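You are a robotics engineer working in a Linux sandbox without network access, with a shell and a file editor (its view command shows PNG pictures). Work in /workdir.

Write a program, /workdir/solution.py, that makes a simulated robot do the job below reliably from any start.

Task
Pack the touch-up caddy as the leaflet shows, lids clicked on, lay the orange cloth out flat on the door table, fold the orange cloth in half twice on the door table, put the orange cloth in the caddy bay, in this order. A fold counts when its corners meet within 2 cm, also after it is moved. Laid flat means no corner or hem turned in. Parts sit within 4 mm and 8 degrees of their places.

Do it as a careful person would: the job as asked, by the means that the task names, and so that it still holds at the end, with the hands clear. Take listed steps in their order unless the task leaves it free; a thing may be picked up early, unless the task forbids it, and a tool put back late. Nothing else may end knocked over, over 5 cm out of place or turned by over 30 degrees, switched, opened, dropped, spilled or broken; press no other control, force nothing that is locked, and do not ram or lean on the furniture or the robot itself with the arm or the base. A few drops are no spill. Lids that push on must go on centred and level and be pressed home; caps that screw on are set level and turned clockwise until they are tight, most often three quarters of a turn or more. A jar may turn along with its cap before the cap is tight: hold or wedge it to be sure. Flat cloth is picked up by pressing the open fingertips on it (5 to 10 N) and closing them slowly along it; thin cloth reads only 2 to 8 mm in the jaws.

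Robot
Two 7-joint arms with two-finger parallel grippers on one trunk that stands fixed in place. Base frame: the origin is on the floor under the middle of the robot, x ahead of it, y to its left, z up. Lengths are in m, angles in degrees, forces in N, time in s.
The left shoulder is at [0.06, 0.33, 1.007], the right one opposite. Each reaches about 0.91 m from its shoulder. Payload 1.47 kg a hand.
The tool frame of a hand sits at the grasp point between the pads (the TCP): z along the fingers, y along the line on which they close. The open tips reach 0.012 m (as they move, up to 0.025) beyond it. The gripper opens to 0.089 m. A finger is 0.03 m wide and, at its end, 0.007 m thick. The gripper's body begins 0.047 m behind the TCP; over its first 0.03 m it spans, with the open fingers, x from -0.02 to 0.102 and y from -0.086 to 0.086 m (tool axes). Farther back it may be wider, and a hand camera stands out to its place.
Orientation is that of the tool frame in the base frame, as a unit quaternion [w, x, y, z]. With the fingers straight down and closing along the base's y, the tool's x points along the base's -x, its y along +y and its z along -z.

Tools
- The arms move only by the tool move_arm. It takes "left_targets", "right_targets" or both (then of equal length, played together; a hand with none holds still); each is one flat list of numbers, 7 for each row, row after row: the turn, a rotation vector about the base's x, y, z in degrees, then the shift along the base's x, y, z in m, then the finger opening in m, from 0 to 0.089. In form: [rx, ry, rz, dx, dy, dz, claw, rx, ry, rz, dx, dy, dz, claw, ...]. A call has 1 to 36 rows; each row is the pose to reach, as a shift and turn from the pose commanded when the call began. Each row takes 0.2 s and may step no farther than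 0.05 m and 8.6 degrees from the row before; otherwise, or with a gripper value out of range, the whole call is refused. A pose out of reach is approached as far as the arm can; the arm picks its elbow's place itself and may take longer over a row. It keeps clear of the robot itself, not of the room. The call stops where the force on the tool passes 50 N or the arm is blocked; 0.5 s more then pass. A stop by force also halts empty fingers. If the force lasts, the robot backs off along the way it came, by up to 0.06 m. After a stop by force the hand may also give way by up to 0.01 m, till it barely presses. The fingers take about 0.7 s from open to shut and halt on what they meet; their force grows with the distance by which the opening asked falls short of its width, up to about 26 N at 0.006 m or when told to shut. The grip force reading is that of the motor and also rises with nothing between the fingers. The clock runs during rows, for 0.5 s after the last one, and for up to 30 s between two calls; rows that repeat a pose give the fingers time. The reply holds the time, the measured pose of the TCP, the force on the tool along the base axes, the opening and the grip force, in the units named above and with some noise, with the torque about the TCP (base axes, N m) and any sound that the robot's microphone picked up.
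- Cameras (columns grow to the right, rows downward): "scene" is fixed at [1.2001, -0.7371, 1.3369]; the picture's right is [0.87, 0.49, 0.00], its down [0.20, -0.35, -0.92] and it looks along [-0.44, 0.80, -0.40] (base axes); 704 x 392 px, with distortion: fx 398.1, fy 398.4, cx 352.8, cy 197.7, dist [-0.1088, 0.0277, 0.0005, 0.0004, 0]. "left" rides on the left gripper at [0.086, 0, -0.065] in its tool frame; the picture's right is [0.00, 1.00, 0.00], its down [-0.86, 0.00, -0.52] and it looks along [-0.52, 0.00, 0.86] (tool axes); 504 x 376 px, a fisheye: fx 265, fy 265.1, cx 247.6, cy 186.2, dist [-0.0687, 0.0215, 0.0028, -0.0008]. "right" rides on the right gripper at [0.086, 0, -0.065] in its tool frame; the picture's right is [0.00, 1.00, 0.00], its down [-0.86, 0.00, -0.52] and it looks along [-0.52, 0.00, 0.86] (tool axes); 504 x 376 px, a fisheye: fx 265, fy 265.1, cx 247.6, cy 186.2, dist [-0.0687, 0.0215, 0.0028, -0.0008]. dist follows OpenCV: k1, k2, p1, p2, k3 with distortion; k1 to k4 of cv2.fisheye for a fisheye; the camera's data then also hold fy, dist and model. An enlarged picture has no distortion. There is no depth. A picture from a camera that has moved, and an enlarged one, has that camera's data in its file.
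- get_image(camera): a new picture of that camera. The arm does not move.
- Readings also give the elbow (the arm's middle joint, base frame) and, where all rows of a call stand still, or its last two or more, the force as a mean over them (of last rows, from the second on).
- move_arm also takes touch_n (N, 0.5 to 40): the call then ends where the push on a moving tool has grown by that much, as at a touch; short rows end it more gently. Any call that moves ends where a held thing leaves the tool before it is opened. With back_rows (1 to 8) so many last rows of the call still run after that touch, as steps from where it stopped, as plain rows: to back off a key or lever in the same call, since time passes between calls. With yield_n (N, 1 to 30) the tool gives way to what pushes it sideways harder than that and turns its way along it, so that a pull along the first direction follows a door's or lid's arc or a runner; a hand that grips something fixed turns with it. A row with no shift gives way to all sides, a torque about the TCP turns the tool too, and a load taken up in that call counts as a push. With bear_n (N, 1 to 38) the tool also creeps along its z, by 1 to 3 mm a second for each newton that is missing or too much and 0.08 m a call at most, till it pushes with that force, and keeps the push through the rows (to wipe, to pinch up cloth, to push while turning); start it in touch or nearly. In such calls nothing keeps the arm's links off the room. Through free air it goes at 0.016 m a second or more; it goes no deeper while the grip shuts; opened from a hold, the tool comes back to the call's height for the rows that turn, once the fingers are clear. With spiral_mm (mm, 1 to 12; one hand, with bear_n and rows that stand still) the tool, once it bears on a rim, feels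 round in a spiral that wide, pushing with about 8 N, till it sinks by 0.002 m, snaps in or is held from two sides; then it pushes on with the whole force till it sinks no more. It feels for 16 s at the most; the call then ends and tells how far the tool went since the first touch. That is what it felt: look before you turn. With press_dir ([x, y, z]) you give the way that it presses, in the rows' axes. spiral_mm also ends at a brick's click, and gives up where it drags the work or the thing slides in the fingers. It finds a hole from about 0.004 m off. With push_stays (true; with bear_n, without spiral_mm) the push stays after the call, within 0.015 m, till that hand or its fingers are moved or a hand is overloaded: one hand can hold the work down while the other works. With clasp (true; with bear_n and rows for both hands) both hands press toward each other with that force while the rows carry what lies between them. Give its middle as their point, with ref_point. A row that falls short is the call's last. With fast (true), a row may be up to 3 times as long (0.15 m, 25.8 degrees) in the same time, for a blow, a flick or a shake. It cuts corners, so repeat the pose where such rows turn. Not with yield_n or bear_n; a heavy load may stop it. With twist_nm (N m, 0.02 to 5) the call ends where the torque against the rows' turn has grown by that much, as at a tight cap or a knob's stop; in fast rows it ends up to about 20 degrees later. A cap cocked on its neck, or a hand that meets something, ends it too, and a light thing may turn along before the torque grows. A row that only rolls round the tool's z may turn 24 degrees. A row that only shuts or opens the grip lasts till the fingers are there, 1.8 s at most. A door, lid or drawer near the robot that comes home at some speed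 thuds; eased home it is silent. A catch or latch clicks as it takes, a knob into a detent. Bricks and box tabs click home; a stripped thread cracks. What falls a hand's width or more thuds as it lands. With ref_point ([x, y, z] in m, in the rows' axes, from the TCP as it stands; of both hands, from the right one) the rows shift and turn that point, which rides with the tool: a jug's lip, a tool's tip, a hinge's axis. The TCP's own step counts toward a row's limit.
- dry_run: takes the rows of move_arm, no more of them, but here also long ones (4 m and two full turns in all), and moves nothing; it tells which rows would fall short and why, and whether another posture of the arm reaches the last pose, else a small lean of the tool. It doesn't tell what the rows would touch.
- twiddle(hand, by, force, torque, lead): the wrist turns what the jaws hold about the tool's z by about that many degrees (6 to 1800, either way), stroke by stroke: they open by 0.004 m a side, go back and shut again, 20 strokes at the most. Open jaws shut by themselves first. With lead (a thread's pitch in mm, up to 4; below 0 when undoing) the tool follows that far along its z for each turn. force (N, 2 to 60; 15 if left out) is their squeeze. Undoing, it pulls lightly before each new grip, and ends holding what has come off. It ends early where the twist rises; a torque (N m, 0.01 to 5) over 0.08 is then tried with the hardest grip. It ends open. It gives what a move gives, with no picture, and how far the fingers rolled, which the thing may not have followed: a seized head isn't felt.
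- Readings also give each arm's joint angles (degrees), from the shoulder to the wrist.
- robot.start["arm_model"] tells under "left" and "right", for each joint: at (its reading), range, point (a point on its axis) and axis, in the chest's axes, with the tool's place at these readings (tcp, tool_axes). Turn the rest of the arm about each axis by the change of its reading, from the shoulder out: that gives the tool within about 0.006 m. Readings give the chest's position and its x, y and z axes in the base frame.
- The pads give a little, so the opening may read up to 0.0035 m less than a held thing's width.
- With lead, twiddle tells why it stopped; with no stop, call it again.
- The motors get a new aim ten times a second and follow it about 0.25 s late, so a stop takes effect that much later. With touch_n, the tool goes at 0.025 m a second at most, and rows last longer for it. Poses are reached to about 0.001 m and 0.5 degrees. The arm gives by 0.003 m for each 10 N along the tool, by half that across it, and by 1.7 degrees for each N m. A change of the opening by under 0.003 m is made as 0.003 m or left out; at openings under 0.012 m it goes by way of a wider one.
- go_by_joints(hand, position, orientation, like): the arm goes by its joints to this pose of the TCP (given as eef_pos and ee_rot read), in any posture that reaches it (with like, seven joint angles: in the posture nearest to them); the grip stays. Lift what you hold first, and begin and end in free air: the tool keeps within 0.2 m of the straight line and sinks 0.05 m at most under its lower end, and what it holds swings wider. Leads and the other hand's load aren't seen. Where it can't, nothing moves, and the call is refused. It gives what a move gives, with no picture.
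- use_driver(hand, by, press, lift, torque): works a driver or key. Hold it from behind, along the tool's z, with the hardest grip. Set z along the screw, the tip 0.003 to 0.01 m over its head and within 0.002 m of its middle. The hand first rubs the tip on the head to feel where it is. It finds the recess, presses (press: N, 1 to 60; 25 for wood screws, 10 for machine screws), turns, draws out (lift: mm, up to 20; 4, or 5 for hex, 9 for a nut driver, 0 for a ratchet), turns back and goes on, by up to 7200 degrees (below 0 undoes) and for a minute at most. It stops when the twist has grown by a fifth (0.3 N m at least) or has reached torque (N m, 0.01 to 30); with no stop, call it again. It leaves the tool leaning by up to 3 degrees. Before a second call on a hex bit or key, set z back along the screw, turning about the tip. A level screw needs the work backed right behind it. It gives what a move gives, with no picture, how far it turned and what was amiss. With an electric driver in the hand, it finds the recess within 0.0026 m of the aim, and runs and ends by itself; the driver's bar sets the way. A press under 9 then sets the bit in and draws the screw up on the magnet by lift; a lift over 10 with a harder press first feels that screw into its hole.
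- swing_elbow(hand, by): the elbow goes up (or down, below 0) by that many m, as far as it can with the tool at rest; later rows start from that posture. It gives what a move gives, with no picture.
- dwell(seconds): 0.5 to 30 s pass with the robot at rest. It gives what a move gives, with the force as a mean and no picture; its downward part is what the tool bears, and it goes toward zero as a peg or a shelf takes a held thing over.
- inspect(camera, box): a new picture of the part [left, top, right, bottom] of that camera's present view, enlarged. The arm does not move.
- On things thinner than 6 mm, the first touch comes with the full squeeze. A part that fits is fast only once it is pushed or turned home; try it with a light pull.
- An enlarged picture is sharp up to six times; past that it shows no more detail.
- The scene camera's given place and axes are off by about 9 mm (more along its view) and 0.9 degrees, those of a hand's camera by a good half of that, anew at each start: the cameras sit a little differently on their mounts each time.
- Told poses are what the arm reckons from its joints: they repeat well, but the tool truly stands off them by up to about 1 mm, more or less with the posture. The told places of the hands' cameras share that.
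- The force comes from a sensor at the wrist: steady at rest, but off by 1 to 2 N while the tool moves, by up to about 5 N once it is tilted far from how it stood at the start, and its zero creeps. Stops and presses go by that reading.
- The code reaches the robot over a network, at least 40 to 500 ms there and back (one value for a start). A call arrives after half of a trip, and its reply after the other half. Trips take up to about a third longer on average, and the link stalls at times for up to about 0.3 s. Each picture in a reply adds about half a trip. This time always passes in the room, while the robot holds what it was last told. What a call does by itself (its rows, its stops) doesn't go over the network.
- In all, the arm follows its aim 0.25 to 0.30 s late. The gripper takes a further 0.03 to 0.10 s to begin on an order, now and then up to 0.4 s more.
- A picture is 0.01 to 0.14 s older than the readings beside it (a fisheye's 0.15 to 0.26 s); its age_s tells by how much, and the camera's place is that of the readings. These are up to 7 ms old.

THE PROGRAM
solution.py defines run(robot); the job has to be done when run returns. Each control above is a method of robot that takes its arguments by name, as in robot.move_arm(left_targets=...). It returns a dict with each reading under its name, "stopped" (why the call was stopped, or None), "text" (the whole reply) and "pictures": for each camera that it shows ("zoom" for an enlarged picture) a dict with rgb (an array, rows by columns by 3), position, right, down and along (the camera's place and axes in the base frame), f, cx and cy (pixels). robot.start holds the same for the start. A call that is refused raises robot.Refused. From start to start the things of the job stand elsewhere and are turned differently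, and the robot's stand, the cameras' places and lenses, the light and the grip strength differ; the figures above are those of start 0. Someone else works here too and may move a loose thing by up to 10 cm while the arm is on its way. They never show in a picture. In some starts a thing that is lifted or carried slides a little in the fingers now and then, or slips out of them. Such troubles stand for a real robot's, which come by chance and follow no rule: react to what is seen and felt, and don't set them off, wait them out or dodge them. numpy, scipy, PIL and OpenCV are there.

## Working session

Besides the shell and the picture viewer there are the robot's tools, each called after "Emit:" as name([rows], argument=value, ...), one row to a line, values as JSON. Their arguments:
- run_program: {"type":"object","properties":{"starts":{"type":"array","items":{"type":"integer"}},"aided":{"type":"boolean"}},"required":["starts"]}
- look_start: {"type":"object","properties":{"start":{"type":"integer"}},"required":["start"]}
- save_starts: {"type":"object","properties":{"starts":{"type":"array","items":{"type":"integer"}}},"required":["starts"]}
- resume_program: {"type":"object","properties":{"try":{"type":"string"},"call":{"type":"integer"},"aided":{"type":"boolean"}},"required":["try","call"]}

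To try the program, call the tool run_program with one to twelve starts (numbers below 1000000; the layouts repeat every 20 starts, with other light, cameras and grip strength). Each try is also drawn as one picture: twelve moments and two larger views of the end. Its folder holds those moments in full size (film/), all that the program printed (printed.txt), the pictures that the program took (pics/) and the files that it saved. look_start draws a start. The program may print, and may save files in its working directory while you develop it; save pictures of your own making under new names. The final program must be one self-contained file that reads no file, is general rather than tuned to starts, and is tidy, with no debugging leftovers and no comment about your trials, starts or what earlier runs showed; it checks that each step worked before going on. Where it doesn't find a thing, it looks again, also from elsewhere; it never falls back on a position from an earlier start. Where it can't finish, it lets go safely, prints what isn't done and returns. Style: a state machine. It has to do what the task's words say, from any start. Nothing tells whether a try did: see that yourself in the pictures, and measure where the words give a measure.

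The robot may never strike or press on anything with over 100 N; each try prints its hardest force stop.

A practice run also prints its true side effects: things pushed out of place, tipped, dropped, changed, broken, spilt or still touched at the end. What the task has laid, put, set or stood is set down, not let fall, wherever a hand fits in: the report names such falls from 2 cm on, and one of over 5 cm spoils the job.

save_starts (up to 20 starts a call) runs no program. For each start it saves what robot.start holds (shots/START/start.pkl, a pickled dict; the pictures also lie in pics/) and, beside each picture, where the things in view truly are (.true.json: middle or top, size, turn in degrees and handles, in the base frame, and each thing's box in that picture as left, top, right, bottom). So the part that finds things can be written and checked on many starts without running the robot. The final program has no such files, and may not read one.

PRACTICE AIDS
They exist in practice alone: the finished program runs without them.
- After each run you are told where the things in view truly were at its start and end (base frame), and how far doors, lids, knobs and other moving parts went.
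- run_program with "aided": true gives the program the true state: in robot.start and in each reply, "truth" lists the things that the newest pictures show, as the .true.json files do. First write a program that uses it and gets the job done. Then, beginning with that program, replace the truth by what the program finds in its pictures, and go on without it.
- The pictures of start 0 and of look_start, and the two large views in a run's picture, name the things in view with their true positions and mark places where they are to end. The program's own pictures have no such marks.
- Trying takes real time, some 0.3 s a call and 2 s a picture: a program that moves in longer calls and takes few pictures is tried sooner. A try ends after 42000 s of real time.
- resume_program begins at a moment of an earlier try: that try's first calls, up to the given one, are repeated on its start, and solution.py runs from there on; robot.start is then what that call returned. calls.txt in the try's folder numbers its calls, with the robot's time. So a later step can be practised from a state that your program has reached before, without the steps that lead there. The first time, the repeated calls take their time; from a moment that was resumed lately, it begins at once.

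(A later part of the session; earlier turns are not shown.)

```bash
cd /workdir; cat src/g_fold.py
```

```text
class Standing:
    """The states that slide the leaflet's stand out of the way and back."""

    PARKED = 0.925

    def __init__(self, job):
        self.job, self.rig, self.eye = job, job.rig, job.eye
        self.pose = self.home = self.goal = self.then = None
        self.slides = 0

    def find(self):
        """Looks for the stand where it should be, then from other places."""
        expected = self.pose if self.pose is not None else np.array([0.5, self.job.rack[1] - 0.58])
        models = [(BOARD[[3, 0, 1, 2]], 0.62, 0.58), (PLATE, 0.52, 0.84)]
        for aside, (corners, camera_x, x) in product((0, 0.15, -0.15), models[::1 if expected[0] < 0.72 else -1]):
            y = expected[1] + aside
            self.rig.go(self.rig.left, (*self.eye.pose([camera_x, y + 0.04, 1.38], 0, 25), WIDE), still=1)
            view = self.eye.look((0.65, y), (0.35, 0.42), TABLE + 0.1)
            pose = spot_stand(view, self.job.wood, corners, (x, y), (0.2, 0.2))
            dbg_stand(self, pose)  #dbg
            if pose is not None:
                self.pose = pose
                return
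        raise Trouble('the leaflet was not found')

    def note_place(self):
        self.find()
        self.home = self.pose
        return self.job.folding.find_heap

    def park(self):
        self.goal, self.then, self.slides = np.array([self.PARKED, self.home[1] + 0.015, 0]), self.job.folding.look_at_cloth, 0
        return self.check

    def bring_back(self):
        self.goal, self.then, self.slides = self.home, self.job.withdraw, 0
        return self.check

    def check(self):
        self.find()
        if length(self.pose[:2] - self.goal[:2]) < 0.02 and abs(self.pose[2] - self.goal[2]) < 6:
            return self.then
        self.slides += 1
        if self.slides > 4:
            raise Trouble('the leaflet cannot be slid')
        return self.slide

    def slide(self):
        """The right hand takes the stand by its gusset from behind and slides it along the table."""
        rig, arm = self.rig, self.rig.right
        blocked = rig.go(arm, (*gusset_hold(self.pose, 0.13), 0.06), gusset_hold(self.pose, 0.04), gusset_hold(self.pose), still=1)
        if not blocked:
            rig.go(arm, (None, None, 0), still=1)
            dbg('gusset', arm.width)  #dbg
            if 0.001 < arm.width < 0.007:
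                way = self.goal - self.pose
                aside = np.array([0, max(self.pose[1], self.goal[1]), 0])
                between = [(self.pose + share * way) * (1, 0, 1) + aside for share in (0.08, 0.92)]
                if not rig.go(arm, *map(gusset_hold, [*between, self.goal]), step=0.035):
                    self.pose = self.goal
        rig.go(arm, (None, None, 0.05), (None, None), (arm.p - 0.11 * arm.R[:, 2], None))
        if arm.p[0] > 0.6:
            rest = self.job.folding.rest(arm)
            rig.go(arm, (rest[0] + (0.13, 0.1, -0.02), rest[1]))
            rig.swing(arm, *rest, self.job.RIGHT_POSTURE)
        return self.check

    def is_clear_of(self, outline):
        """Whether the stand can slide away without running into the cloth."""
        return outline.rim[:, 1].min() > placed(self.home, STAND_HALF * (1, 1))[1] + 0.01


class Folding:
    """The states that lay the cloth out, fold it and put it into the bay."""

    MOST_LAYS = 40
    CREASE_Y = 0.075   # where both arms reach the ends of a crease that runs along x
    ALLOWANCE = (-0.003, 0.005)   # the upper layers of the second fold creep by this much the other way when the cloth is let go and carried

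    def __init__(self, job):
        self.job, self.rig, self.eye = job, job.rig, job.eye
        self.left, self.right = job.rig.arms
        self.outline = self.pinches = self.next = None   # the cloth as last seen; the pinches and the kind of the next lay
        self.last, self.let_go_at = None, np.zeros((0, 2))   # the last kind of lay, and where it ended
        self.lays = self.square_lays = self.failures = 0
        self.combed = self.brushed = False   # what the corners that trailed in the last lay have been through
        self.missed = []   # pinches that took nothing
        self.folds = 0
        self.flat = self.stowed = False
        self.chance = np.random.default_rng(0)

    @property
    def y(self):
        """The middle of the room that the stand has left."""
        return self.job.standing.home[1] + 0.035

    def rest(self, arm):
        return np.array([0.42, self.y + (0.3 if arm is self.left else -0.4), 1.17]), tool(0, 30)

    # ---- looking

    def see(self, ys, z=TABLE):
        """The cloth's outline, from the first of these places along the table that shows all of it."""
        for y in ys:
            plans = {self.left: [(*self.eye.pose([0.52, y, 1.36], 0, 26), WIDE)]}
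            if self.job.standing.pose[0] > 0.8:
                plans[self.right] = [(*self.rest(self.right), WIDE)]
            self.rig.move(plans, still=1)
            for arm in plans:
                self.rig.raise_elbow(arm)
            plan = Map(self.eye.look((0.65, y), 0.34), (0.65, y), 0.34, z, 0.003)
            mask = cloth_mask(plan, self.job.wood)
            if mask.sum() * plan.cell ** 2 > 0.005 and not mask[:, :4].any() and not mask[:, -4:].any():
                low, high = plan.grid[mask > 0].min(0), plan.grid[mask > 0].max(0)
                middle, half = (low + high) / 2, (high - low) / 2 + 0.025
                plan = Map(self.eye.look(middle, half), middle, half, z)
                self.outline = Outline(plan, cloth_mask(plan, self.job.wood))
                dbg_cloth(self)  #dbg
                return self.outline
        raise Trouble('the cloth was not found')

    def see_in_room(self):
        return self.see(self.y + np.array([0, 0.2, 0.45, -0.12]))

    # ---- pinching and letting go

    def plan(self, arm, xy, yaws, opening, inward=(0, 0)):
        """A pinch, or None; there is none on the rack, nor past the stand's end, where other things lie."""
        floor, standing = ground(self.job.rack, xy), self.job.standing
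        if floor >= RACK_TOP or xy[1] < standing.home[1] - STAND_HALF[1] + 0.015:
            return None
        return plan_pinch(arm, xy, floor, yaws, opening, inward, np.vstack([self.job.packing.obstacles(), stand_cloud(standing.pose)]))

    def misses(self, pinch):
        return sum(length(pinch.xy - old.xy) < 0.02 and 1 + (abs(wrap(pinch.yaw - old.yaw, 180)) < 25) for old in self.missed)

    def approach(self, pinches, claw):
        def way(pinch):
            p, R, _ = pinch.pose(0.03, claw)
            return [(p - 0.07 * R[:, 2], R, claw), (p, R, claw)]

        stopped = self.rig.move({pinch.arm: way(pinch) for pinch in pinches})
        if stopped:
            self.raise_hands(pinch.arm for pinch in pinches)
        return not stopped

    def pinch(self, pinches):
        """Presses the open fingertips on the cloth, closes them along it and lifts a little. Lets go again unless every hand holds."""
        opening = pinches[0].opening
        if not self.approach(pinches, opening):
            return False
        closing = [(-0.0035, claw) for claw in np.linspace(opening, 0, int(opening / 0.0052) + 1)]
        steps = [*[(height, opening) for height in (0.02, 0.011, 0.004, -0.0035)], *closing, (-0.0035, 0), (0.004, 0), (0.004, 0), (0.014, 0), (0.03, 0)]
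        stopped = self.rig.move({pinch.arm: [pinch.pose(*step) for step in steps] for pinch in pinches})
        dbg('pinch', stopped, [(np.round(p.xy, 3).tolist(), round(p.yaw), int(p.tilt), p.arm.width) for p in pinches])  #dbg
        if stopped or min(pinch.arm.width for pinch in pinches) < HOLDING:
            self.unpinch(pinches)
            return False
        return True

    def unpinch(self, pinches):
        """A pinch played backwards: the pressing fingertips draw the gathered cloth flat again."""
        claws = np.arange(0.006, pinches[0].opening + 0.009, 0.007)
        steps = [(0.007, 0), (0.003, 0), (0.0005, 0), (-0.0012, 0), *[(-0.0012, claw) for claw in claws], (-0.0012, claws[-1]), (0.02, claws[-1])]
        self.rig.move({pinch.arm: [pinch.pose(*step) for step in steps] for pinch in pinches}, step=0.03)
        self.raise_hands(pinch.arm for pinch in pinches)

    def raise_hands(self, arms):
        self.rig.move({arm: [(at(arm.p, max(arm.p[2], TABLE + 0.13)), None)] for arm in arms})

    def release_at(self, arm, xy, yaw, inward, least_tilt=0):
        tilt = max(arm.least_tilt(xy - 0.03 * inward, TABLE, yaw), arm.least_tilt(xy, TABLE, yaw), least_tilt)
        return Pinch(arm, xy - PINCH / 2 * inward, TABLE, yaw, tilt if tilt < 32 else 0, PINCH, inward)

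    # ---- laying the cloth out

    def count_lay(self):
        self.lays += 1
        if self.lays > self.MOST_LAYS:
            raise Trouble('the cloth could not be laid out and folded neatly')

    def tip_pinches(self):
        """(doubt, tip, pinch) for the ways in which the left hand can take a tip. Those far from where the cloth was last held are likely to be corners.

        After a lay that gained nothing the pinch is set farther in, where it takes the top layer alone."""
        outline = self.outline
        origin = self.let_go_at.mean(0) if len(self.let_go_at) else outline.middle
        for tip, turn in product(outline.tips, (0, 45, -45, 90)):
            for inset in (0.036, 0.05, 0.065, 0.085)[2 * (self.failures % 2):]:
                pinch = self.plan(self.left, tip.xy + inset * tip.inward, wrap(around(heading(tip.inward) + 90 + turn, 15), 180), PINCH, tip.inward * (turn != 90))
                if pinch and outline.depth(pinch.xy) > 0.006:
                    yield tip.doubt + 800 * inset - 300 * length(tip.xy - origin) + abs(turn) / 8 + pinch.tilt / 2 + 12 * self.misses(pinch), tip, pinch
                    break

    def lay_from_one_hand(self, courses, turn_over=False):
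        """Lets the cloth hang from a tip and draws it out along the one of the courses (start, end) that suits the wrist."""
        rig, arm = self.rig, self.left
        choices = list(self.tip_pinches())
        if not choices:
            raise Trouble('no part of the cloth is within reach')
        _, tip, pinch = min(choices, key=lambda choice: choice[0] + 6 * self.failures * self.chance.normal())
        if not self.pinch([pinch]):
            self.missed.append(pinch)
            return
        trailing = pinch.yaw - heading(tip.inward) + 180 * turn_over
        yaw, start, end = min(((wrap(trailing + heading(start - end)), start, end) for start, end in courses), key=lambda course: abs(course[0]))
        yaw, way, first = np.clip(yaw, -120, 120), unit(end - start), arm.p[:2]
        dbg('one hand', tip.xy, round(tip.angle), round(tip.doubt), yaw)  #dbg
        hang = [(first, 0.15, pinch.yaw), ((first + start) / 2, 0.46, (pinch.yaw + yaw) / 2), (start, 0.46, yaw)]
        lay = [(start, 0.4), (end - 0.07 * way, 0.035), (end, 0.008)]
        stopped = rig.go(arm, *[carrying(*goal) for goal in hang], still=2)
        stopped = stopped or rig.go(arm, *[carrying(xy, height, yaw) for xy, height in lay], step=0.04)
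        if stopped:
            rig.go(arm, (at(arm.p, max(arm.p[2], TABLE + 0.2)), None, PINCH))
        else:
            self.unpinch([self.release_at(arm, end, yaw, -way)])
        self.last, self.let_go_at, self.missed, self.combed = 'one hand', end[None], [], False

    def find_heap(self):
        """Takes the cloth out of the stand's way, into the lane between the stand and the caddy."""
        lane = (self.job.standing.home[1] + STAND_HALF[1] + self.job.rack[1] - BAY_HALF[1]) / 2 + 0.01
        outline = self.see(lane + np.array([-0.05, 0.2, -0.3]))
        if self.job.standing.is_clear_of(outline):
            return self.job.standing.park
        self.count_lay()
        self.lay_from_one_hand([(np.array([0.42, lane]), np.array([0.83, lane]))])
        return self.find_heap

    def lay_anew(self):
        """A cloth that was spread out before is turned over, which brings corners that are tucked under to the top."""
        ends = np.array([(0.59, self.y + 0.27), (0.59, self.y - 0.19)])
        self.lay_from_one_hand([ends, ends[::-1] + (0, -0.05)], self.last == 'square')
        return self.look_at_cloth

    def look_at_cloth(self):
        """Decides what the cloth needs next in order to lie flat."""
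        before = self.outline.share
        outline = self.see_in_room()
        self.folds, self.flat = 0, outline.is_flat(min(0.001 * self.square_lays, 0.004))
        if self.flat:
            return self.fold_first
        if self.combed and not self.brushed and outline.share > 0.95 and outline.near_gaps().max() > 0.009:
            return self.brush_corners
        self.count_lay()
        self.failures = self.failures + 1 if abs(outline.share - before) < 0.04 and outline.share < 0.9 else 0
        if self.failures % 6 == 5 or (self.last == 'square' and self.square_lays % 8 == 0):
            return self.lay_anew
        for kind, a, b in self.holds():
            if (a - b) @ (0.5, 1) < 0:
                a, b = b, a
            yaws = around(heading(a - b) - 90, 45 if kind == 'square' else 75)
            self.pinches = [self.plan(self.left, a, yaws, PINCH, b - a), self.plan(self.right, b, yaws, PINCH, a - b)]
            if all(self.pinches) and length(a - b) > 0.16 and not all(map(self.misses, self.pinches)):
                self.next = kind
                return self.lay_from_both_hands
        return self.lay_anew

    def holds(self):
        """Pairs of spots for the two hands, the most promising first: the ends of a hem where one shows, else those of a diagonal.

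        A lay from the far or the right side combs the other two corners; one from the right brings a bad far corner round to be combed."""
        outline, ends = self.outline, self.outline.ends()

        def at_hem(a, b):
            way = unit(b - a)
            return [a + 0.03 * way + 0.012 * turned(way, 90), b - 0.03 * way + 0.012 * turned(way, 90)]

        if outline.share > 0.7:
            corners = np.where(outline.gaps[:, None] < 0.02, outline.corners, outline.nearest(outline.corners))
            far = max(range(4), key=lambda i: outline.outward(i)[0])
            far_gap, near_gap = outline.gaps[[far - 1, far]].max(), outline.near_gaps().max()
            turn_it = far_gap > max(near_gap, 0.0075) or (self.combed and (near_gap > 0.009 or self.square_lays % 2))
            flaws = outline.gaps + np.roll(outline.gaps, 1) + abs(outline.sides - SIDE) + np.roll([0.2 * self.combed, 0.02, 0.04, 0], far)
            for i in (far + np.array([-1, 0, 2] if turn_it else [0, -1, 2])) % 4 if outline.share > 0.93 else flaws.argsort():
                if max(outline.gaps[i - 1], outline.gaps[i]) < 0.05:
                    yield 'square', *at_hem(corners[i - 1], corners[i])
        doubled = self.last == 'diagonal' or (self.last == 'hem' and self.failures % 3 > 0)
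        for doubt, *hem in sorted(outline.hems(), key=lambda hem: hem[0]):
            spots, apex = at_hem(*hem), abs(cross(hem - ends[0], ends[1] - ends[0])).argmax()
< truncated lines 282-297 >
...ig.move({arm: [pair[arm] for pair in pairs] for arm in pairs[0]}, **options)

    def lay_from_both_hands(self):
        """Hangs the cloth from both hands, pulls it taut and draws it out on the table, the same face up.

        Where it can, it draws it up over the table's edge, which combs out corners that are tucked under."""
        rig, (a, b) = self.rig, (pinch.held for pinch in self.pinches)
        if not self.pinch(self.pinches):
            self.missed += self.pinches
            return self.look_at_cloth
        self.last, self.missed = self.next, []
        angle, apart, middle = heading(a - b), length(a - b) - 0.008, (a + b) / 2
        toward_robot = (self.outline.middle - middle) @ along(angle - 90) > (-0.05 if self.last == 'diagonal' else -0.02)
        top, height = np.array([0.69 if toward_robot else 0.45, self.y]), 0.27 if self.last == 'diagonal' else 0.335
        lean = (10 * toward_robot, 0)
        self.carry([self.pair((middle + top) / 2, (angle + 90) / 2, apart, 0.6 * height), self.pair(top, 90, apart, height, lean=2 * np.array(lean))], still=1)
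        before, spread = self.left.p[1] - self.right.p[1], np.array([0, (0.39 - apart) / 2, 0])
        if min(self.left.width, self.right.width) > HOLDING:
            rig.move({self.left: [(self.left.p + spread, None)], self.right: [(self.right.p - spread, None)]}, step=0.02, touch_n=2)
            apart += self.left.p[1] - self.right.p[1] - before - 0.003
        dbg('taut', self.last, toward_robot, round(apart, 3), self.left.width, self.right.width)  #dbg
        self.last = 'diagonal' if apart > 0.3 else self.last
        drop = 0.3 if apart < 0.27 else 0.24
        self.combed, self.brushed = not toward_robot and min(self.left.width, self.right.width) > HOLDING, False
        if self.combed:
            end = 0.42 + drop
            path = [(OFF_TABLE, drop + 0.03)] * 3 + [(OFF_TABLE, drop - 0.1), (0.41, drop - 0.1), (end - 0.06, 0.025), (end, 0.008)]
        else:
            end = 0.7 - drop
            path = [(0.78, drop + 0.03)] * 3 + [(0.768, drop), (end + 0.08, 0.025), (end, 0.008)]
        pairs = [self.pair(np.array([x, self.y]), 90, apart, height, lean=lean) for x, height in path]
        if self.carry(pairs, step=0.04):
            self.carry([self.pair(np.array([0.6, self.y]), 90, apart, 0.2), pairs[-1]])
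        self.let_go_at = (end, self.y) + np.outer((1, -1), (0, apart / 2))
        self.unpinch([self.release_at(arm, xy, 0, np.array([0, side]), 0 if toward_robot else 8) for arm, xy, side in zip(rig.arms, self.let_go_at, (-1, 1))])
        self.square_lays += self.last == 'square'
        return self.look_at_cloth

    def stroke(self, arm, pin, inward, claws, clear=0.0):
        """One fingertip pins the cloth at a spot; the outer one passes through these openings, that far clear of the cloth."""
        def pose(height, claw):
            return one_finger(pin, height, leaning(-np.degrees(clear / (claw + FINGERTIP)) * inward) @ tool(wrap(heading(inward) + 90, 180)), claw, inward)

        if not self.rig.go(arm, pose(0.07, claws[0]), pose(0.035, claws[0])):
            down = [pose(height, claws[0]) for height in (0.022, 0.013, 0.006, 0.001)]
            self.rig.go(arm, *down, *[pose(-0.003, claw) for claw in (claws[0], *claws, claws[-1])], pose(0.03, claws[-1]))

    def brush_corners(self):
        """Sweeps out each near corner that is turned up, then arches it a little, which takes the curl out of its crease."""
        outline, self.brushed = self.outline, True
        for corner, gap in zip(outline.corners, outline.near_gaps()):
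            arm, inward = self.left if corner[1] > outline.middle[1] else self.right, unit(outline.middle - corner)
            if gap > 0.009 and self.plan(arm, corner + 2 * gap * inward, [wrap(heading(inward) + 90, 180)], WIDE):
                dbg('brush', arm.side, corner, gap)  #dbg
                self.stroke(arm, corner + (2 * gap + 0.04) * inward, inward, np.linspace(0.014, WIDE, 15), 0.004)
                if gap > 0.016:
                    self.stroke(arm, corner + 0.053 * inward, inward, [0.04, 0.036, 0.031, 0.026, 0.026, 0.031, 0.036, 0.04, 0.044])
                self.raise_hands([arm])
                self.rig.go(arm, self.rest(arm))
        return self.look_at_cloth

    # ---- folding

    def fold_first(self):
        """Lifts the cloth by its midline, so that the halves hang together, and draws it out with the crease along x and one end at the table's edge."""
        opening, way = 0.05, along(-90)
        a, b, _ = self.outline.halving()
        line = heading(a - b)
        a, b = a - HALF_FINGER * along(line), b + HALF_FINGER * along(line)
        pinches = [self.plan(arm, xy, [line], opening) for arm, xy in zip(self.rig.arms, (a, b))]
        if not all(pinches) or not self.pinch(pinches):
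            self.count_lay()
            return self.lay_anew if self.chance.random() < 0.3 else self.look_at_cloth
        apart, drop = length(a - b) - 0.001, (SIDE - opening) / 2
        end = np.array([TABLE_NEAR + 0.01 + HALF_FINGER, self.CREASE_Y]) - opening / 2 * way

        def pair(near, angle, height, lean):
            return self.pair(near + apart / 2 * along(angle), angle, apart, height, 0, lean * along(angle + 90))

        start, skew = end - 0.205 * way + (0.006, 0), 12
        self.carry([pair(b + share * (start - b), line + share * (skew - line), drop + 0.028, 15 * share) for share in (0, 1 / 3, 2 / 3, 1)], step=0.025, still=1)
        dbg_shot(self, 'up', start + (0.14, 0))  #dbg
        lay = [(1, drop + 0.017, 15), (0.52, drop, 15), (0.36, drop - 0.018, 18), (0.2, 0.07, 24), (0.08, 0.028, 30), (0, 0.011, 35)]   # a steep touch-down tucks corners under
        self.carry([pair(end + share * (start - end), skew * share ** 2, height, lean) for share, height, lean in lay], step=0.025)
        dbg('folded', self.left.width, self.right.width)  #dbg
        self.leave_crease(self.rig.arms, way)
        self.last, self.let_go_at, self.combed = None, end[None], False
        return self.check_first_fold

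    def leave_crease(self, arms, way):
        """Opens the fingers a little at rest, then draws them off the crease that they hold, which they tip over."""
        leaving = [(0, 0, 0.012)] * 2 + [(0.003, 0.002, 0.018), (0.009, 0.003, 0.018), (0.022, 0.01, 0.018), (0.036, 0.034, 0.018), (0.04, 0.08, 0.018)]
        self.rig.move({arm: [(arm.p + at(ahead * way, rise), None, claw) for ahead, rise, claw in leaving] for arm in arms})

    def check_first_fold(self):
        outline = self.see(self.CREASE_Y + np.array([0.04, 0.25, -0.12]))
        short, long = np.sort(outline.sides).reshape(2, 2)
        if abs(short - SIDE / 2).max() < 0.012 and abs(long - SIDE).max() < 0.016 and outline.gaps.max() < 0.011:
            self.folds = 1
            return self.fold_second
        return self.look_at_cloth

    def take_overhang(self, ends):
        """Takes the cloth's near end by its faces, at one spot for each arm. Gives where the fingertips then are, or None.

        The front finger slides the cloth over the table's edge; the rear one lifts the overhang from below, and the front one closes on it."""
        y = np.mean([end[1] for end in ends.values()])
        edge = table_edge(self.eye.look((TABLE_NEAR, y), (0.03, 0.19)), y)
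        near, far = self.outline.midline(180)
        angle, inside, overhang = heading(far - near), 0.012, BITE - 0.002
        firsts = {arm: end + (overhang + inside) * along(angle) for arm, end in ends.items()}
        dbg('edge', edge, list(ends.values()), angle)  #dbg

        def facing(arm, skew, lean):
            return leaning((lean, 0)) @ tool((90 if arm is self.left else -90) + skew)

        def front(slid, height):
            return {arm: one_finger(xy + (slid * (edge + inside - xy[0]), 0), height, facing(arm, (1 - slid) * angle, 0), SCOOP, along(0)) for arm, xy in firsts.items()}

        def rear(ahead, height, claw):
            return {arm: one_finger((edge + ahead, xy[1]), height, facing(arm, 0, 35), claw, along(180)) for arm, xy in firsts.items()}

        if self.carry([front(0, 0.12), front(0, 0.035)]):
            return None
        slide = [front(0, 0.015), front(0, 0.005), *[front(slid, -0.001) for slid in np.linspace(0, 1, 2 + int(abs(near[0] + overhang - edge) / 0.008))]]
        stopped = self.carry([*slide, front(1, -0.001), front(1, 0.011), rear(-0.004, -0.033, SCOOP)], still=1)
        dbg_near(self, 'slid')  #dbg
        stopped = stopped or self.carry([rear(-0.004, 0.005, SCOOP), rear(0.003, 0.005, SCOOP)], step=0.008)
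        stopped = stopped or self.carry([rear(0.003, 0.005, claw) for claw in np.linspace(SCOOP, 0, 10)], still=3)
        dbg('scoop', stopped, [(arm.width, arm.force) for arm in ends])  #dbg
        dbg_near(self, 'scooped')  #dbg
        if stopped or not all(2 * HOLDING < arm.width < 0.009 for arm in ends):
            self.carry([rear(0.003, 0.008, 0.03), rear(-0.03, 0.008, 0.03), rear(-0.03, 0.1, 0.03)])
            return None
        return np.array([(edge + 0.003, first[1]) for first in firsts.values()])

    def find_corner(self, expected, angle):
        """The cloth's far left corner, seen from the hand that is on its way to it."""
        plan = Map(self.eye.look(expected, 0.05), expected - 0.005, 0.045, TABLE + 0.003)
        points = plan.grid[cloth_mask(plan, self.job.wood) > 0]
        corner = corner_of(points, angle) if len(points) > 300 else expected
        dbg('corner', expected, corner, self.eye.truth and tru(self.eye.truth).get('orange cloth', {}).get('own_corners'))  #dbg
        dbg_save(np.pad(cv2.resize(cv2.circle(plan.rgb[..., ::-1].astype(np.uint8), tuple(plan.cells(corner).round().astype(int).tolist()), 1, (255, 0, 0)), None, fx=4, fy=4), ((35, 35), (70, 70), (0, 0))), 'corner')  #dbg
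        return corner

    def fold_second(self):
        """Takes one end of the cloth by its corners, draws the cloth nearer, and swings that end over on to the other one."""
        near, far = self.outline.midline(180)
        angle, upper = heading(far - near), SIDE / 2 - BITE
        way, across = along(angle), along(angle + 90)
        ends = self.outline.nearest(near + np.outer((1, -1), (SIDE / 4 - HALF_FINGER - 0.002) * across))
        lanes = np.outer((ends - corner_of(self.outline.rim, angle + 90)) @ across, across)   # from the left corner to each hand
        spots = self.take_overhang(dict(zip(self.rig.arms, ends)))
        if spots is None:
            self.count_lay()
            return self.check_first_fold

        def carry(origins, steps, **options):
            self.carry([{arm: carrying(xy + ahead * way, height, yaw + angle, lean * way) for arm, xy, yaw in zip(self.rig.arms, origins, (90, -90))}
                        for ahead, height, lean in steps], **options)

        def swing(rises, **options):   # with some slack, or the crease would roll past the middle
            slacks = np.interp(rises, (5, 22, 60, 90, 105), (0.002, 0.01, 0.014, 0.008, 0))
            steps = [(*((upper - slack) * along(rise) + (0, 0.004)), np.clip(rise - 90, -35, 15)) for rise, slack in zip(rises, slacks)]
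            carry(corner - SIDE / 2 * way + turned(self.ALLOWANCE, angle) + lanes, steps, **options)

        corner = (spots - lanes).mean(0) + (SIDE / 2 + 0.01) * way
        carry(spots, [(-0.025, 0.035, 30)], step=0.02)
        carry(corner - SIDE / 2 * way + lanes, [(-0.55 * upper, 0.92 * upper, 15)], step=0.02, still=2)
        swing((105, 90), step=0.02, still=3)
        corner = self.find_corner(corner, angle)
        swing((75, 60, 45, 32, 22), step=0.018, still=3)
        corner = self.find_corner(corner, angle)
        swing((12, 5), step=0.01, still=1)
        dbg('folded', self.left.width, self.right.width)  #dbg
        dbg_shot(self, 'over', corner - (0, 0.08), 0.13, 0.9)  #dbg
        self.rig.move({arm: [(None, None, 0.02)] for arm in self.rig.arms}, still=2)
        sideways = zip(self.rig.arms, (across, -across))
        self.rig.move({arm: [(arm.p + at(0.035 * side, 0.002), None), (arm.p + at(0.04 * side, 0.06), None)] for arm, side in sideways}, step=0.012)
        return self.check_second_fold

    def check_second_fold(self):
        if self.see(self.CREASE_Y + np.array([0.04, 0.25, -0.12]), TABLE + 0.004).is_quartered():
            self.folds = 2
            return self.find_bay
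        return self.look_at_cloth

    # ---- into the bay

    def follow_caddy(self):
        """Sees by the row of lids whether the caddy has been moved."""
        job = self.job
        for aside in (0, -0.1, 0.1):
            self.rig.go(self.left, (*self.eye.pose(at(job.rack[:2] + (-0.08, aside), 1.3), 0, 26), WIDE), still=1)
            rack = spot_rack(self.eye.look(job.rack, 0.22), job.rack, 0.22, LID.home + LID.height)
            dbg('caddy', rack, job.rack)  #dbg
            if rack is not None:
                job.rack = rack if length(rack[:2] - job.rack[:2]) > 0.012 or abs(rack[2] - job.rack[2]) > 6 else job.rack
                return

    def find_bay(self):
        self.follow_caddy()
        return self.take_folded

    def take_folded(self):
        if self.take_overhang({self.left: self.outline.midline(180)[0]}) is None:
            self.count_lay()
            return self.check_second_fold
        return self.stow

    def stow(self):
        """Hangs the folded cloth from the hand and draws it over the bay's side wall, so that its loose corners trail."""
        rig, arm, rack, drop = self.rig, self.left, self.job.rack, SIDE / 2 - BITE
        way, floor = along(rack[2] + 90), BAY_FLOOR - TABLE
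        end = placed(rack, BAY_MIDDLE) + (drop - SIDE / 4 + 0.002) * way
        start, lifted = end - (drop + 0.11) * way, arm.p[:2] + (drop + 0.02, 0)
        rig.go(arm, carrying(arm.p[:2] + (0.6 * drop, 0), 0.8 * drop, 90, (20, 0)), carrying(lifted, drop + 0.03, 90), step=0.025)
        dbg_shot(self, 'lifted', arm.p)  #dbg
        rig.go(arm, *[carrying(lifted + share * (start - lifted), drop + 0.03, 90 + share * (rack[2] - 90)) for share in (1 / 3, 2 / 3, 1)], step=0.025, still=2)
        dbg_shot(self, 'over', start)  #dbg
        lay = [(drop + 0.1, drop + 0.02, 0), (drop + 0.02, drop - 0.005, 10), (0.04, floor + 0.035, 25), (0, floor + 0.013, 30)]
        rig.go(arm, *[carrying(end - back * way, height, rack[2], -lean * way) for back, height, lean in lay], step=0.02)
        dbg('stowed', arm.width)  #dbg
        dbg_shot(self, 'laid', end, 0.14, 0.9)  #dbg
        self.leave_crease([arm], way)
        return self.check_bay

    def check_bay(self):
        self.follow_caddy()
        rack = self.job.rack
        outline = self.see(rack[1] + np.array([0, -0.3, -0.55]), BAY_FLOOR + 0.004)
        self.stowed = outline.is_quartered() and (abs(own(rack, outline.rim) - BAY_MIDDLE) < BAY_HALF + 0.004).all()
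        return self.job.standing.bring_back if self.stowed else self.look_at_cloth
```

```bash
cd /workdir; sed -n 280,299p src/g_fold.py; cat src/h_job.py; cat dev/sheet.py; ls runs/043_start1019/pics | grep png | tail -14; tail -40 runs/043_start1019/calls.txt | cut -c1-150
```

```text
        for doubt, *hem in sorted(outline.hems(), key=lambda hem: hem[0]):
            spots, apex = at_hem(*hem), abs(cross(hem - ends[0], ends[1] - ends[0])).argmax()
            if doubled and (outline.share < 0.51 or self.failures > 1) and self.chance.random() < 0.8:   # the layers' corners lie on each other
                spots[apex] = hem[apex] + self.chance.uniform(0.06, 0.08) * unit(outline.middle - hem[apex])
            if doubt < (7 if doubled else 2.2 * (self.last != 'hem')):
                dbg('hem', length(spots[apex] - hem[apex]))  #dbg
                yield 'hem', *spots
        way = unit(ends[1] - ends[0])
        if length(ends[1] - ends[0]) > 0.335 and self.last != 'diagonal':
            yield 'diagonal', ends[0] + 0.03 * way, ends[1] - 0.03 * way

    def pair(self, middle, angle, apart, height, yaw=-90, lean=(0, 0)):
        """Poses of both hands on a line at that angle, the left one ahead. Their yaw counts from the line; near the parked stand they lean away from it."""
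        spots = [middle + side * apart / 2 * along(angle) for side in (1, -1)]
        return {arm: carrying(xy, height, angle + yaw, (max(lean[0], 250 * (xy[0] - 0.66)), lean[1])) for arm, xy in zip(self.rig.arms, spots)}

    def carry(self, pairs, **options):
        return self.rig.move({arm: [pair[arm] for pair in pairs] for arm in pairs[0]}, **options)

    def lay_from_both_hands(self):


class Job:
    """What the states share, and the first and last states."""

    LEFT_POSTURE, RIGHT_POSTURE = [-30, 0, 0, 80, 15, 60, -35], [10, -30, 0, 100, 0, 70, 10]

    def __init__(self, robot):
        self.rig = Rig(robot)
        self.eye = Eye(self.rig)
        self.rack = self.wood = None   # pose of the caddy's rack; tints of its bare wood
        self.packing, self.standing, self.folding = Packing(self), Standing(self), Folding(self)

    def get_ready(self):
        """Turns both hands so that their cameras are on the far side."""
        rig, (left, right) = self.rig, self.rig.arms
        rig.move({left: [(at(left.p, 1.25), None)] * 2, right: [([0.3, right.p[1], 1.22], None), ([0.3, -0.2, 1.25], None)]})
        for arm, (p, R), posture in ((right, ([0.33, -0.25, 1.2], tool(0, 30)), self.RIGHT_POSTURE), (left, self.eye.pose([0.55, 0.6, 1.33], 0, 28), self.LEFT_POSTURE)):
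            if not any(rig.swing(arm, p + rise * UP, R, posture) for rise in (0, 0.04, 0.08)):
                raise Trouble(f'the {arm.side} hand cannot be turned')
        return self.packing.find_caddy

    def give_up(self):
        """Lowers whatever the hands hold until it touches, lets go, and puts the stand back unless the cloth is in its way."""
        for arm in self.rig.arms:
            if arm.claw < arm.width and arm.width > HOLDING:
                self.rig.go(arm, (at(arm.p, TABLE + 0.03), None), step=0.02, touch_n=4)
                self.rig.go(arm, (None, None, min(arm.width + 0.02, WIDE)), still=2)
            self.rig.go(arm, (arm.p - 0.08 * arm.R[:, 2], None))
        if self.standing.goal is not None and self.standing.is_clear_of(self.folding.see_in_room()):
            return self.standing.bring_back
        return self.withdraw

    def withdraw(self):
        left = self.rig.left
        self.rig.go(left, (at(left.p, max(left.p[2], 1.2)), None))

    def undone(self):
        standing, folding = self.standing, self.folding
        steps = [(f'packing the {seat.colour} {seat.kind.name}', seat.filled) for seat in self.packing.seats] or [('packing the caddy', False)]
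        steps += [('laying the cloth flat', folding.flat), ('folding the cloth twice', folding.folds == 2), ('putting the cloth in the bay', folding.stowed),
                  ('putting the leaflet back', standing.home is None or length(standing.pose[:2] - standing.home[:2]) < 0.04)]
        return [step for step, done in steps if not done]


def run(robot):
    job = Job(robot)
    state, after_trouble = job.get_ready, [job.give_up, job.withdraw]
    state = dbg_begin(job, state)  #dbg
    while state:
        print(f'{job.rig.reply["time_s"]:.0f} s:', state.__name__.replace('_', ' '))
        try:
            dbg_state(job, state)  #dbg
            state = state()
        except Exception as trouble:   # whatever it is, the hands have to let go safely
            print('Cannot go on:', repr(trouble))
            state = after_trouble.pop(0) if after_trouble else None
    undone = job.undone()
    print('Not done: ' + '; '.join(undone) if undone else 'All done.')
import sys,glob
from PIL import Image, ImageDraw
def sheet(fs,out='/workdir/tmp/z.png',cols=3,w=504,h=None):
    ims=[Image.open(f).convert('RGB') for f in fs]
    ims=[im.resize((w,int(im.height*w/im.width)),Image.LANCZOS) if im.width!=w else im for im in ims]
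    rows=[ims[i:i+cols] for i in range(0,len(ims),cols)]
    H=sum(max(i.height for i in r) for r in rows)
    W=Image.new('RGB',(w*min(cols,len(ims)),H)); y=0;k=0
    for r in rows:
        for j,im in enumerate(r):
            W.paste(im,(j*w,y)); ImageDraw.Draw(W).text((j*w+3,y+2),fs[k].split('/')[-1][:-4],fill=(255,255,0)); k+=1
        y+=max(i.height for i in r)
    W.save(out)
if __name__=='__main__':
    cols=int(sys.argv[1]); w=int(sys.argv[2]); sheet(sys.argv[3:],cols=cols,w=w)
559_zoom.png
560_zoom.png
561_zoom.png
569_zoom.png
571_zoom.png
577_zoom.png
578_zoom.png
581_zoom.png
582_zoom.png
592_zoom.png
594_zoom.png
595_zoom.png
597_zoom.png
603_zoom.png
506 1062.3 s move_arm
507 1065.8 s move_arm
508 1067.0 s move_arm
509 1069.2 s move_arm
510 1072.4 s move_arm
511 1072.7 s inspect
512 1076.7 s move_arm
513 1077.0 s inspect
514 1079.2 s move_arm
515 1081.0 s move_arm
516 1084.2 s move_arm
517 1088.2 s move_arm
518 1090.2 s go_by_joints
519 1090.5 s inspect
520 1090.9 s inspect
521 1094.9 s move_arm
522 1095.2 s inspect
523 1096.2 s inspect
524 1100.3 s move_arm
525 1104.1 s move_arm
526 1106.2 s move_arm
527 1109.6 s move_arm
528 1112.4 s move_arm
529 1116.7 s move_arm
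530 1121.0 s move_arm
531 1123.8 s move_arm
532 1126.1 s move_arm
533 1126.5 s inspect
534 1128.6 s move_arm
535 1128.9 s inspect
536 1129.3 s inspect
537 1133.1 s move_arm
538 1133.4 s inspect
539 1138.4 s move_arm
540 1140.0 s move_arm
541 1143.4 s move_arm
542 1145.8 s move_arm
543 1147.4 s move_arm
544 1147.7 s inspect
545 1149.0 s move_arm
```

```bash
cd /workdir; cat src/a_motion.py; sed -n 1,110p src/b_vis.py
```

```text
"""Packs the touch-up caddy, lays the orange cloth out, folds it twice and puts it into the caddy's bay.

The job is a state machine: every state is a method that does one step, checks it and returns the next state.
The left hand's camera does all the looking. The leaflet's stand is slid aside for the work with both hands and put back.
Lengths are in metres, angles in degrees.
"""
from collections import Counter
from dataclasses import dataclass
from itertools import islice, permutations, product

import cv2
import numpy as np
from scipy.ndimage import gaussian_filter1d, maximum_filter1d
from scipy.optimize import least_squares
from scipy.spatial.transform import Rotation as Rot

TABLE, TABLE_NEAR, TABLE_FAR = 0.88, 0.37, 1.03
UP = np.array([0.0, 0.0, 1.0])
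WIDE = 0.089
HALF_FINGER, FINGERTIP = 0.014, 0.007   # half a finger's width; the thickness of its end
WRIST_MIDDLE = 35
CAMERA_PLACE = np.array([0.086, 0.0, -0.065])
CAMERA_AXES = np.array([[0.0, 1.0, 0.0], [-0.857, 0.0, -0.515], [-0.515, 0.0, 0.857]]).T


class Trouble(Exception):
    """The job cannot go on."""


# ---------------------------------------------------------------- geometry

def at(xy, z):
    xy = np.asarray(xy, float)[..., :2]
    return np.concatenate([xy, np.broadcast_to(z, xy.shape[:-1])[..., None]], -1)


def along(angle):
    return np.stack([np.cos(np.radians(angle)), np.sin(np.radians(angle))], -1)


def turned(xy, angle):
    return np.asarray(xy, float) @ np.array([along(angle), along(angle + 90)])


def length(v):
    return np.linalg.norm(v, axis=-1)


def unit(v):
    return np.asarray(v, float) / np.maximum(length(v), 1e-9)[..., None]


def cross(a, b):
    return a[..., 0] * b[..., 1] - a[..., 1] * b[..., 0]


def heading(v):
    return float(np.degrees(np.arctan2(v[1], v[0])))


def wrap(angle, period=360.0):
    return (angle + period / 2) % period - period / 2


def placed(pose, xy):
    """Points of a thing's own frame in the base frame; its pose is (x, y, yaw)."""
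    return pose[:2] + turned(np.asarray(xy)[..., :2], pose[2])


def own(pose, xy):
    """Points of the base frame in a thing's own frame."""
    return turned(np.asarray(xy)[..., :2] - pose[:2], -pose[2])


# ---------------------------------------------------------------- arms

def tool(yaw, tilt=0.0):
    """Orientation with the camera's side toward `yaw` and the fingers tilted that way from straight down."""
    return Rot.from_euler('ZY', [yaw, -tilt], degrees=True).as_matrix() @ np.diag([1.0, -1.0, -1.0])


def angles(R):
    """Yaw and tilt of the left hand; the yaw runs through the range that its wrist has at the caddy."""
    yaw = wrap(heading(R[:, 1]) + 90 - WRIST_MIDDLE) + WRIST_MIDDLE
    return np.array([yaw, heading((-R[2, 2], R[:2, 2] @ along(yaw)))])


def tip_length(opening):
    return 0.025 - 2.2 * (opening - 0.012) ** 2


def tip_pose(xy, z, yaw, tilt, opening):
    """Pose that has the fingertips over a spot with their lowest edge at z."""
    R = tool(yaw, tilt)
    return at(xy, z + HALF_FINGER * abs(R[2, 0])) - tip_length(opening) * R[:, 2], R


def clearance(p, R, opening, cloud):
    """Least distance from the hand to the points; below zero where it would hit them."""
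    x, y, z = ((cloud - p) @ R).T
    behind = tip_length(opening) - z
    fingers = np.max([abs(x) - 0.015, abs(y) - opening / 2 - 0.0075 - 0.5 * np.clip(behind, 0, 0.055), -behind], 0)
    body = np.max([abs(x - 0.04) - 0.065, abs(y) - 0.086, z + 0.047], 0)
    wrist = np.max([abs(x) - 0.05, abs(y) - 0.086, z + 0.075], 0)
    joint = np.max([abs(x + 0.035) - 0.085, abs(y) - 0.065, z + 0.21], 0)
    return np.min([fingers, body, wrist, joint])


def rows_between(first, last, step, turn_step):
    """Evenly spaced rows that lead from one row to another; a row holds (position, orientation, opening) for each arm."""
    legs = [(np.subtract(q, p), Rot.from_matrix(S @ R.T).as_rotvec(degrees=True), wide - claw) for (p, R, claw), (q, S, wide) in zip(first, last)]
    count = int(np.ceil(max(max(length(shift) / step, length(turn) / turn_step, 1) for shift, turn, _ in legs)))
    return [[(p + s * shift, Rot.from_rotvec(s * turn, degrees=True).as_matrix() @ R, claw + s * widening)
             for (p, R, claw), (shift, turn, widening) in zip(first, legs)] for s in np.arange(1, count + 1) / count]


def leaning(lean):
    """The turn that makes upright fingers point by so many degrees along x and y."""
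    return Rot.from_rotvec([lean[1], -lean[0], 0], degrees=True).as_matrix()


def carrying(xy, height, yaw, lean=(0.0, 0.0)):
    """Pose with the shut fingertips that high over the table."""
    R = leaning(lean) @ tool(yaw)
    return at(xy, TABLE + height) - tip_length(0) * R[:, 2], R


def one_finger(xy, height, R, claw, side):
    """Pose that has the inner edge of one fingertip, the one on that side, that high over a spot of the table."""
    return at(xy, TABLE + height) - tip_length(claw) * R[:, 2] - np.sign(R[:2, 1] @ side) * claw / 2 * R[:, 1], R, claw


class Arm:
    """One arm's latest readings, and its reach."""

    def __init__(self, side):
        self.side = side
        self.shoulder = np.array([0.06, 0.33 if side == 'left' else -0.33, 1.007])
        self.claw = WIDE
        self.p = self.R = self.width = self.joints = None

    def read(self, reply):
        w, x, y, z = reply[self.side + '_ee_rot']
        self.p, self.R = np.array(reply[self.side + '_eef_pos']), Rot.from_quat([x, y, z, w]).as_matrix()
        self.width, self.joints = reply[self.side + '_width'], reply[self.side + '_joint angles']
        self.force = np.array(reply[self.side + '_contact_force'])  #dbg

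    def reaches(self, p, R, stretch=0.63):
        to_wrist = p - 0.247 * R[:, 2] - self.shoulder
        ahead = to_wrist @ R[:, 2]
        return np.hypot(ahead, np.sqrt(to_wrist @ to_wrist - ahead ** 2) - 0.076) < stretch

    def least_tilt(self, xy, z, yaw):
        """The least tilt with which the fingertips reach a spot; 90 if there is none."""
        return next((tilt for tilt in np.arange(0, 60, 2.0) if self.reaches(*tip_pose(xy, z, yaw, tilt, 0.03))), 90.0)

    def within_reach(self, p, R, claw):
        """The pose itself, or with the least outward lean about the fingertips that lets the arm reach it."""
        tips = p + tip_length(claw) * R[:, 2]
        for lean in range(70):
            leant = leaning(lean * unit(tips[:2] - self.shoulder[:2])) @ R
            if self.reaches(tips - tip_length(claw) * leant[:, 2], leant, 0.642):
                return tips - tip_length(claw) * leant[:, 2], leant, claw
        return p, R, claw


class Rig:
    """Moves the arms through poses of the base frame."""

    def __init__(self, robot):
        self.robot = robot
        self.arms = self.left, self.right = Arm('left'), Arm('right')
        self.reply, self.snaps = None, 0
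        self.read(robot.start)

    def read(self, reply):
        self.reply = reply
        self.snaps += 'snap' in reply['text'] or 'click' in reply['text']
        for arm in self.arms:
            arm.read(reply)
        return reply['stopped']

    def move(self, plans, step=0.045, still=0, **options):
        """Each arm of `plans` passes its equally many goals (position, orientation[, opening]), where None keeps a value. Returns why it stopped, if so."""
        aim = [(arm.p, arm.R, arm.claw) for arm in plans]
        track = [aim]
        for goals in zip(*plans.values()):
            last, aim = aim, [[old if new is None else new for old, new in zip(pose, (*goal, None))] for pose, goal in zip(aim, goals)]
            for row in rows_between(last, aim, step, 8):
                track += rows_between(track[-1], [arm.within_reach(*pose) for arm, pose in zip(plans, row)], 0.048, 8.4)
        track = track[1:] + track[-1:] * still
        for first in range(0, len(track), 36):
            part, rows = dict(zip(plans, zip(*track[first:first + 36]))), {}
            for arm, poses in part.items():
                arm.claw = poses[-1][2]
                rows[arm.side + '_targets'] = [float(v) for p, R, claw in poses for v in (
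                    *Rot.from_matrix(R @ arm.R.T).as_rotvec(degrees=True), *(p - arm.p), np.clip(claw, 0, WIDE))]
            stopped = self.read(self.robot.move_arm(**rows, **options))
            dbg_move(self, part, options)  #dbg
            if stopped:
                return stopped
            if 'bear_n' not in options and any(length(arm.p - poses[-1][0]) > 0.012 for arm, poses in part.items()):
                return 'fell short'
        return None

    def go(self, arm, *goals, **options):
        return self.move({arm: goals}, **options)

    def swing(self, arm, p, R, like):
        """Goes to a pose in the posture nearest to these joint angles. False if the robot finds no way there."""
        x, y, z, w = Rot.from_matrix(R).as_quat()
        try:
            return not self.read(self.robot.go_by_joints(hand=arm.side, position=[float(v) for v in p], orientation=[w, x, y, z], like=like))
        except self.robot.Refused:
            dbg('  swing refused', arm.side, arm.joints)  #dbg
            return False

    def raise_elbow(self, arm):
        """With the hand in free air, brings an elbow that has wandered to one side back on top."""
        base, shoulder, roll, elbow, _, wrist, hand = arm.joints
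        if abs(roll) > 22:
            dbg('  elbow', arm.side, arm.joints)  #dbg
            self.swing(arm, arm.p, arm.R, [base + roll, shoulder, 0, elbow, 0, wrist, hand])
            dbg('  ->', arm.joints)  #dbg


# ---------------------------------------------------------------- pictures

class View:
    """An enlarged (undistorted) picture of a hand camera, corrected for how the camera sits on its mount."""

    def __init__(self, picture, mount):
        axes = Rot.from_matrix(np.stack([picture['right'], picture['down'], picture['along']], 1)).as_matrix()
        self.picture = picture
        self.position = picture['position'] + axes @ mount[:3]
        self.axes = axes @ Rot.from_rotvec(mount[3:]).as_matrix()
        self.middle = np.array([picture['cx'], picture['cy']])

    def pixels(self, points):
        d = (points - self.position) @ self.axes
        return self.middle + self.picture['f'] * d[..., :2] / np.maximum(d[..., 2:], 1e-3)

    def points(self, pixels, z):
        rays = at((pixels - self.middle) / self.picture['f'], 1.0) @ self.axes.T
        return (self.position + rays * ((z - self.position[2]) / rays[..., 2])[..., None])[..., :2]

    def colours(self, points):
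        """Colours at a two-dimensional array of points; black outside the picture."""
        return cv2.remap(self.picture['rgb'].astype(np.float32), self.pixels(points).astype(np.float32), None, cv2.INTER_LINEAR)


class Map:
    """A view redrawn on a level plane: rows run along -x, columns along -y."""

    def __init__(self, view, centre, half, z=TABLE, cell=0.001):
        self.cell, self.origin = cell, np.asarray(centre[:2]) + half
        rows, columns = np.indices(np.round(2 * np.broadcast_to(half, 2) / cell).astype(int))
        self.grid = self.xy(np.dstack([columns, rows]))
        self.rgb = view.colours(at(self.grid, z))
        self.seen = cv2.erode((self.rgb.max(2) > 0).astype(np.uint8), np.ones((7, 7), np.uint8)) > 0

    def xy(self, cells):
        return self.origin - np.asarray(cells, float)[..., ::-1] * self.cell

    def cells(self, xy):
        return ((self.origin - np.asarray(xy)[..., :2]) / self.cell)[..., ::-1]


def tints(rgb):
    """Log ratios red/green and green/blue, and log brightness."""
    red, green, blue = np.moveaxis(np.log(rgb + 4), -1, 0)
    return np.stack([red - green, green - blue, green], -1)


class Eye:
    """The left hand's camera."""

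    def __init__(self, rig):
        self.rig, self.arm, self.mount = rig, rig.left, np.zeros(6)

    def pose(self, position, yaw=0.0, tilt=31.0):
        R = tool(yaw, tilt)
        return np.asarray(position) - R @ CAMERA_PLACE, R

    def look(self, centre, half, z=TABLE):
        """Enlarges the part of the picture that shows this patch."""
        patch = at(np.asarray(centre[:2]) + np.array([(a, b) for a in (-1, 0, 1) for b in (-1, 0, 1)]) * half, z)
        d = ((patch - self.arm.p) @ self.arm.R - CAMERA_PLACE) @ CAMERA_AXES
        lens = self.rig.robot.start['pictures']['left']
        size = np.array(lens['rgb'].shape[1::-1])
        angle = np.arccos(unit(d)[:, 2:])
        pixels = [lens['cx'], lens['cy']] + lens['f'] * unit(d[:, :2]) * angle * (1 + lens['dist'][0] * angle ** 2)
        low, high = np.clip(pixels.min(0) - 6, 0, size - 40), np.clip(pixels.max(0) + 6, 40, size)
        reply = self.rig.robot.inspect(camera='left', box=[int(v) for v in (*low, *high)])
        self.truth = reply.get('truth')  #dbg
        return View(reply['pictures']['zoom'], self.mount)


# ---------------------------------------------------------------- the caddy

RACK_TOP, BAY_FLOOR = 0.904, 0.885
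PITCH = 0.07
SLOT_X, STRIP_X, MARKER_Y = 0.045, 0.0295, 0.035
BAY_MIDDLE, BAY_HALF = np.array([-0.1245, 0.0]), np.array([0.0995, 0.11])


def circle(centre, radius, count):
    normals = along(np.arange(count) * 360 / count + 5)
    return np.hstack([centre + radius * normals, normals])


def rectangle(centre, half):
    rows = []
    for axis in (0, 1):
        normal, side = np.eye(2)[axis], np.eye(2)[1 - axis] * half
        for sign in (-1, 1):
            rows += [[*(centre + sign * normal * half + s * side), *(sign * normal)] for s in np.linspace(-0.7, 0.7, 2 + int(half[1 - axis] / 0.004))]
    return np.array(rows)


COLUMNS = -PITCH, 0.0, PITCH
RACK_RIMS = np.vstack([circle([0, y], 0.01825, 32) for y in COLUMNS] + [circle([0, MARKER_Y], 0.0076, 16)]
                      + [rectangle([SLOT_X, y], [0.008, 0.025]) for y in COLUMNS]
                      + [rectangle([STRIP_X, y], [0.0045, 0.025]) for y in COLUMNS])


def spot_rack(view, centre, half, z=RACK_TOP):
    """Rough pose of the rack, by its pattern of dark holes or of lids at height z, or None."""
    plan = Map(view, centre, half, z, 0.002)
    light = cv2.GaussianBlur(tints(plan.rgb)[..., 2], (0, 0), 1)
    offsets = -0.002 * np.moveaxis(np.indices((141, 141)) - 70, 0, -1)
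    best = 0.6, None
    for yaw in range(-45, 46, 3):
        x, y = np.moveaxis(turned(offsets, -yaw), -1, 0)
```

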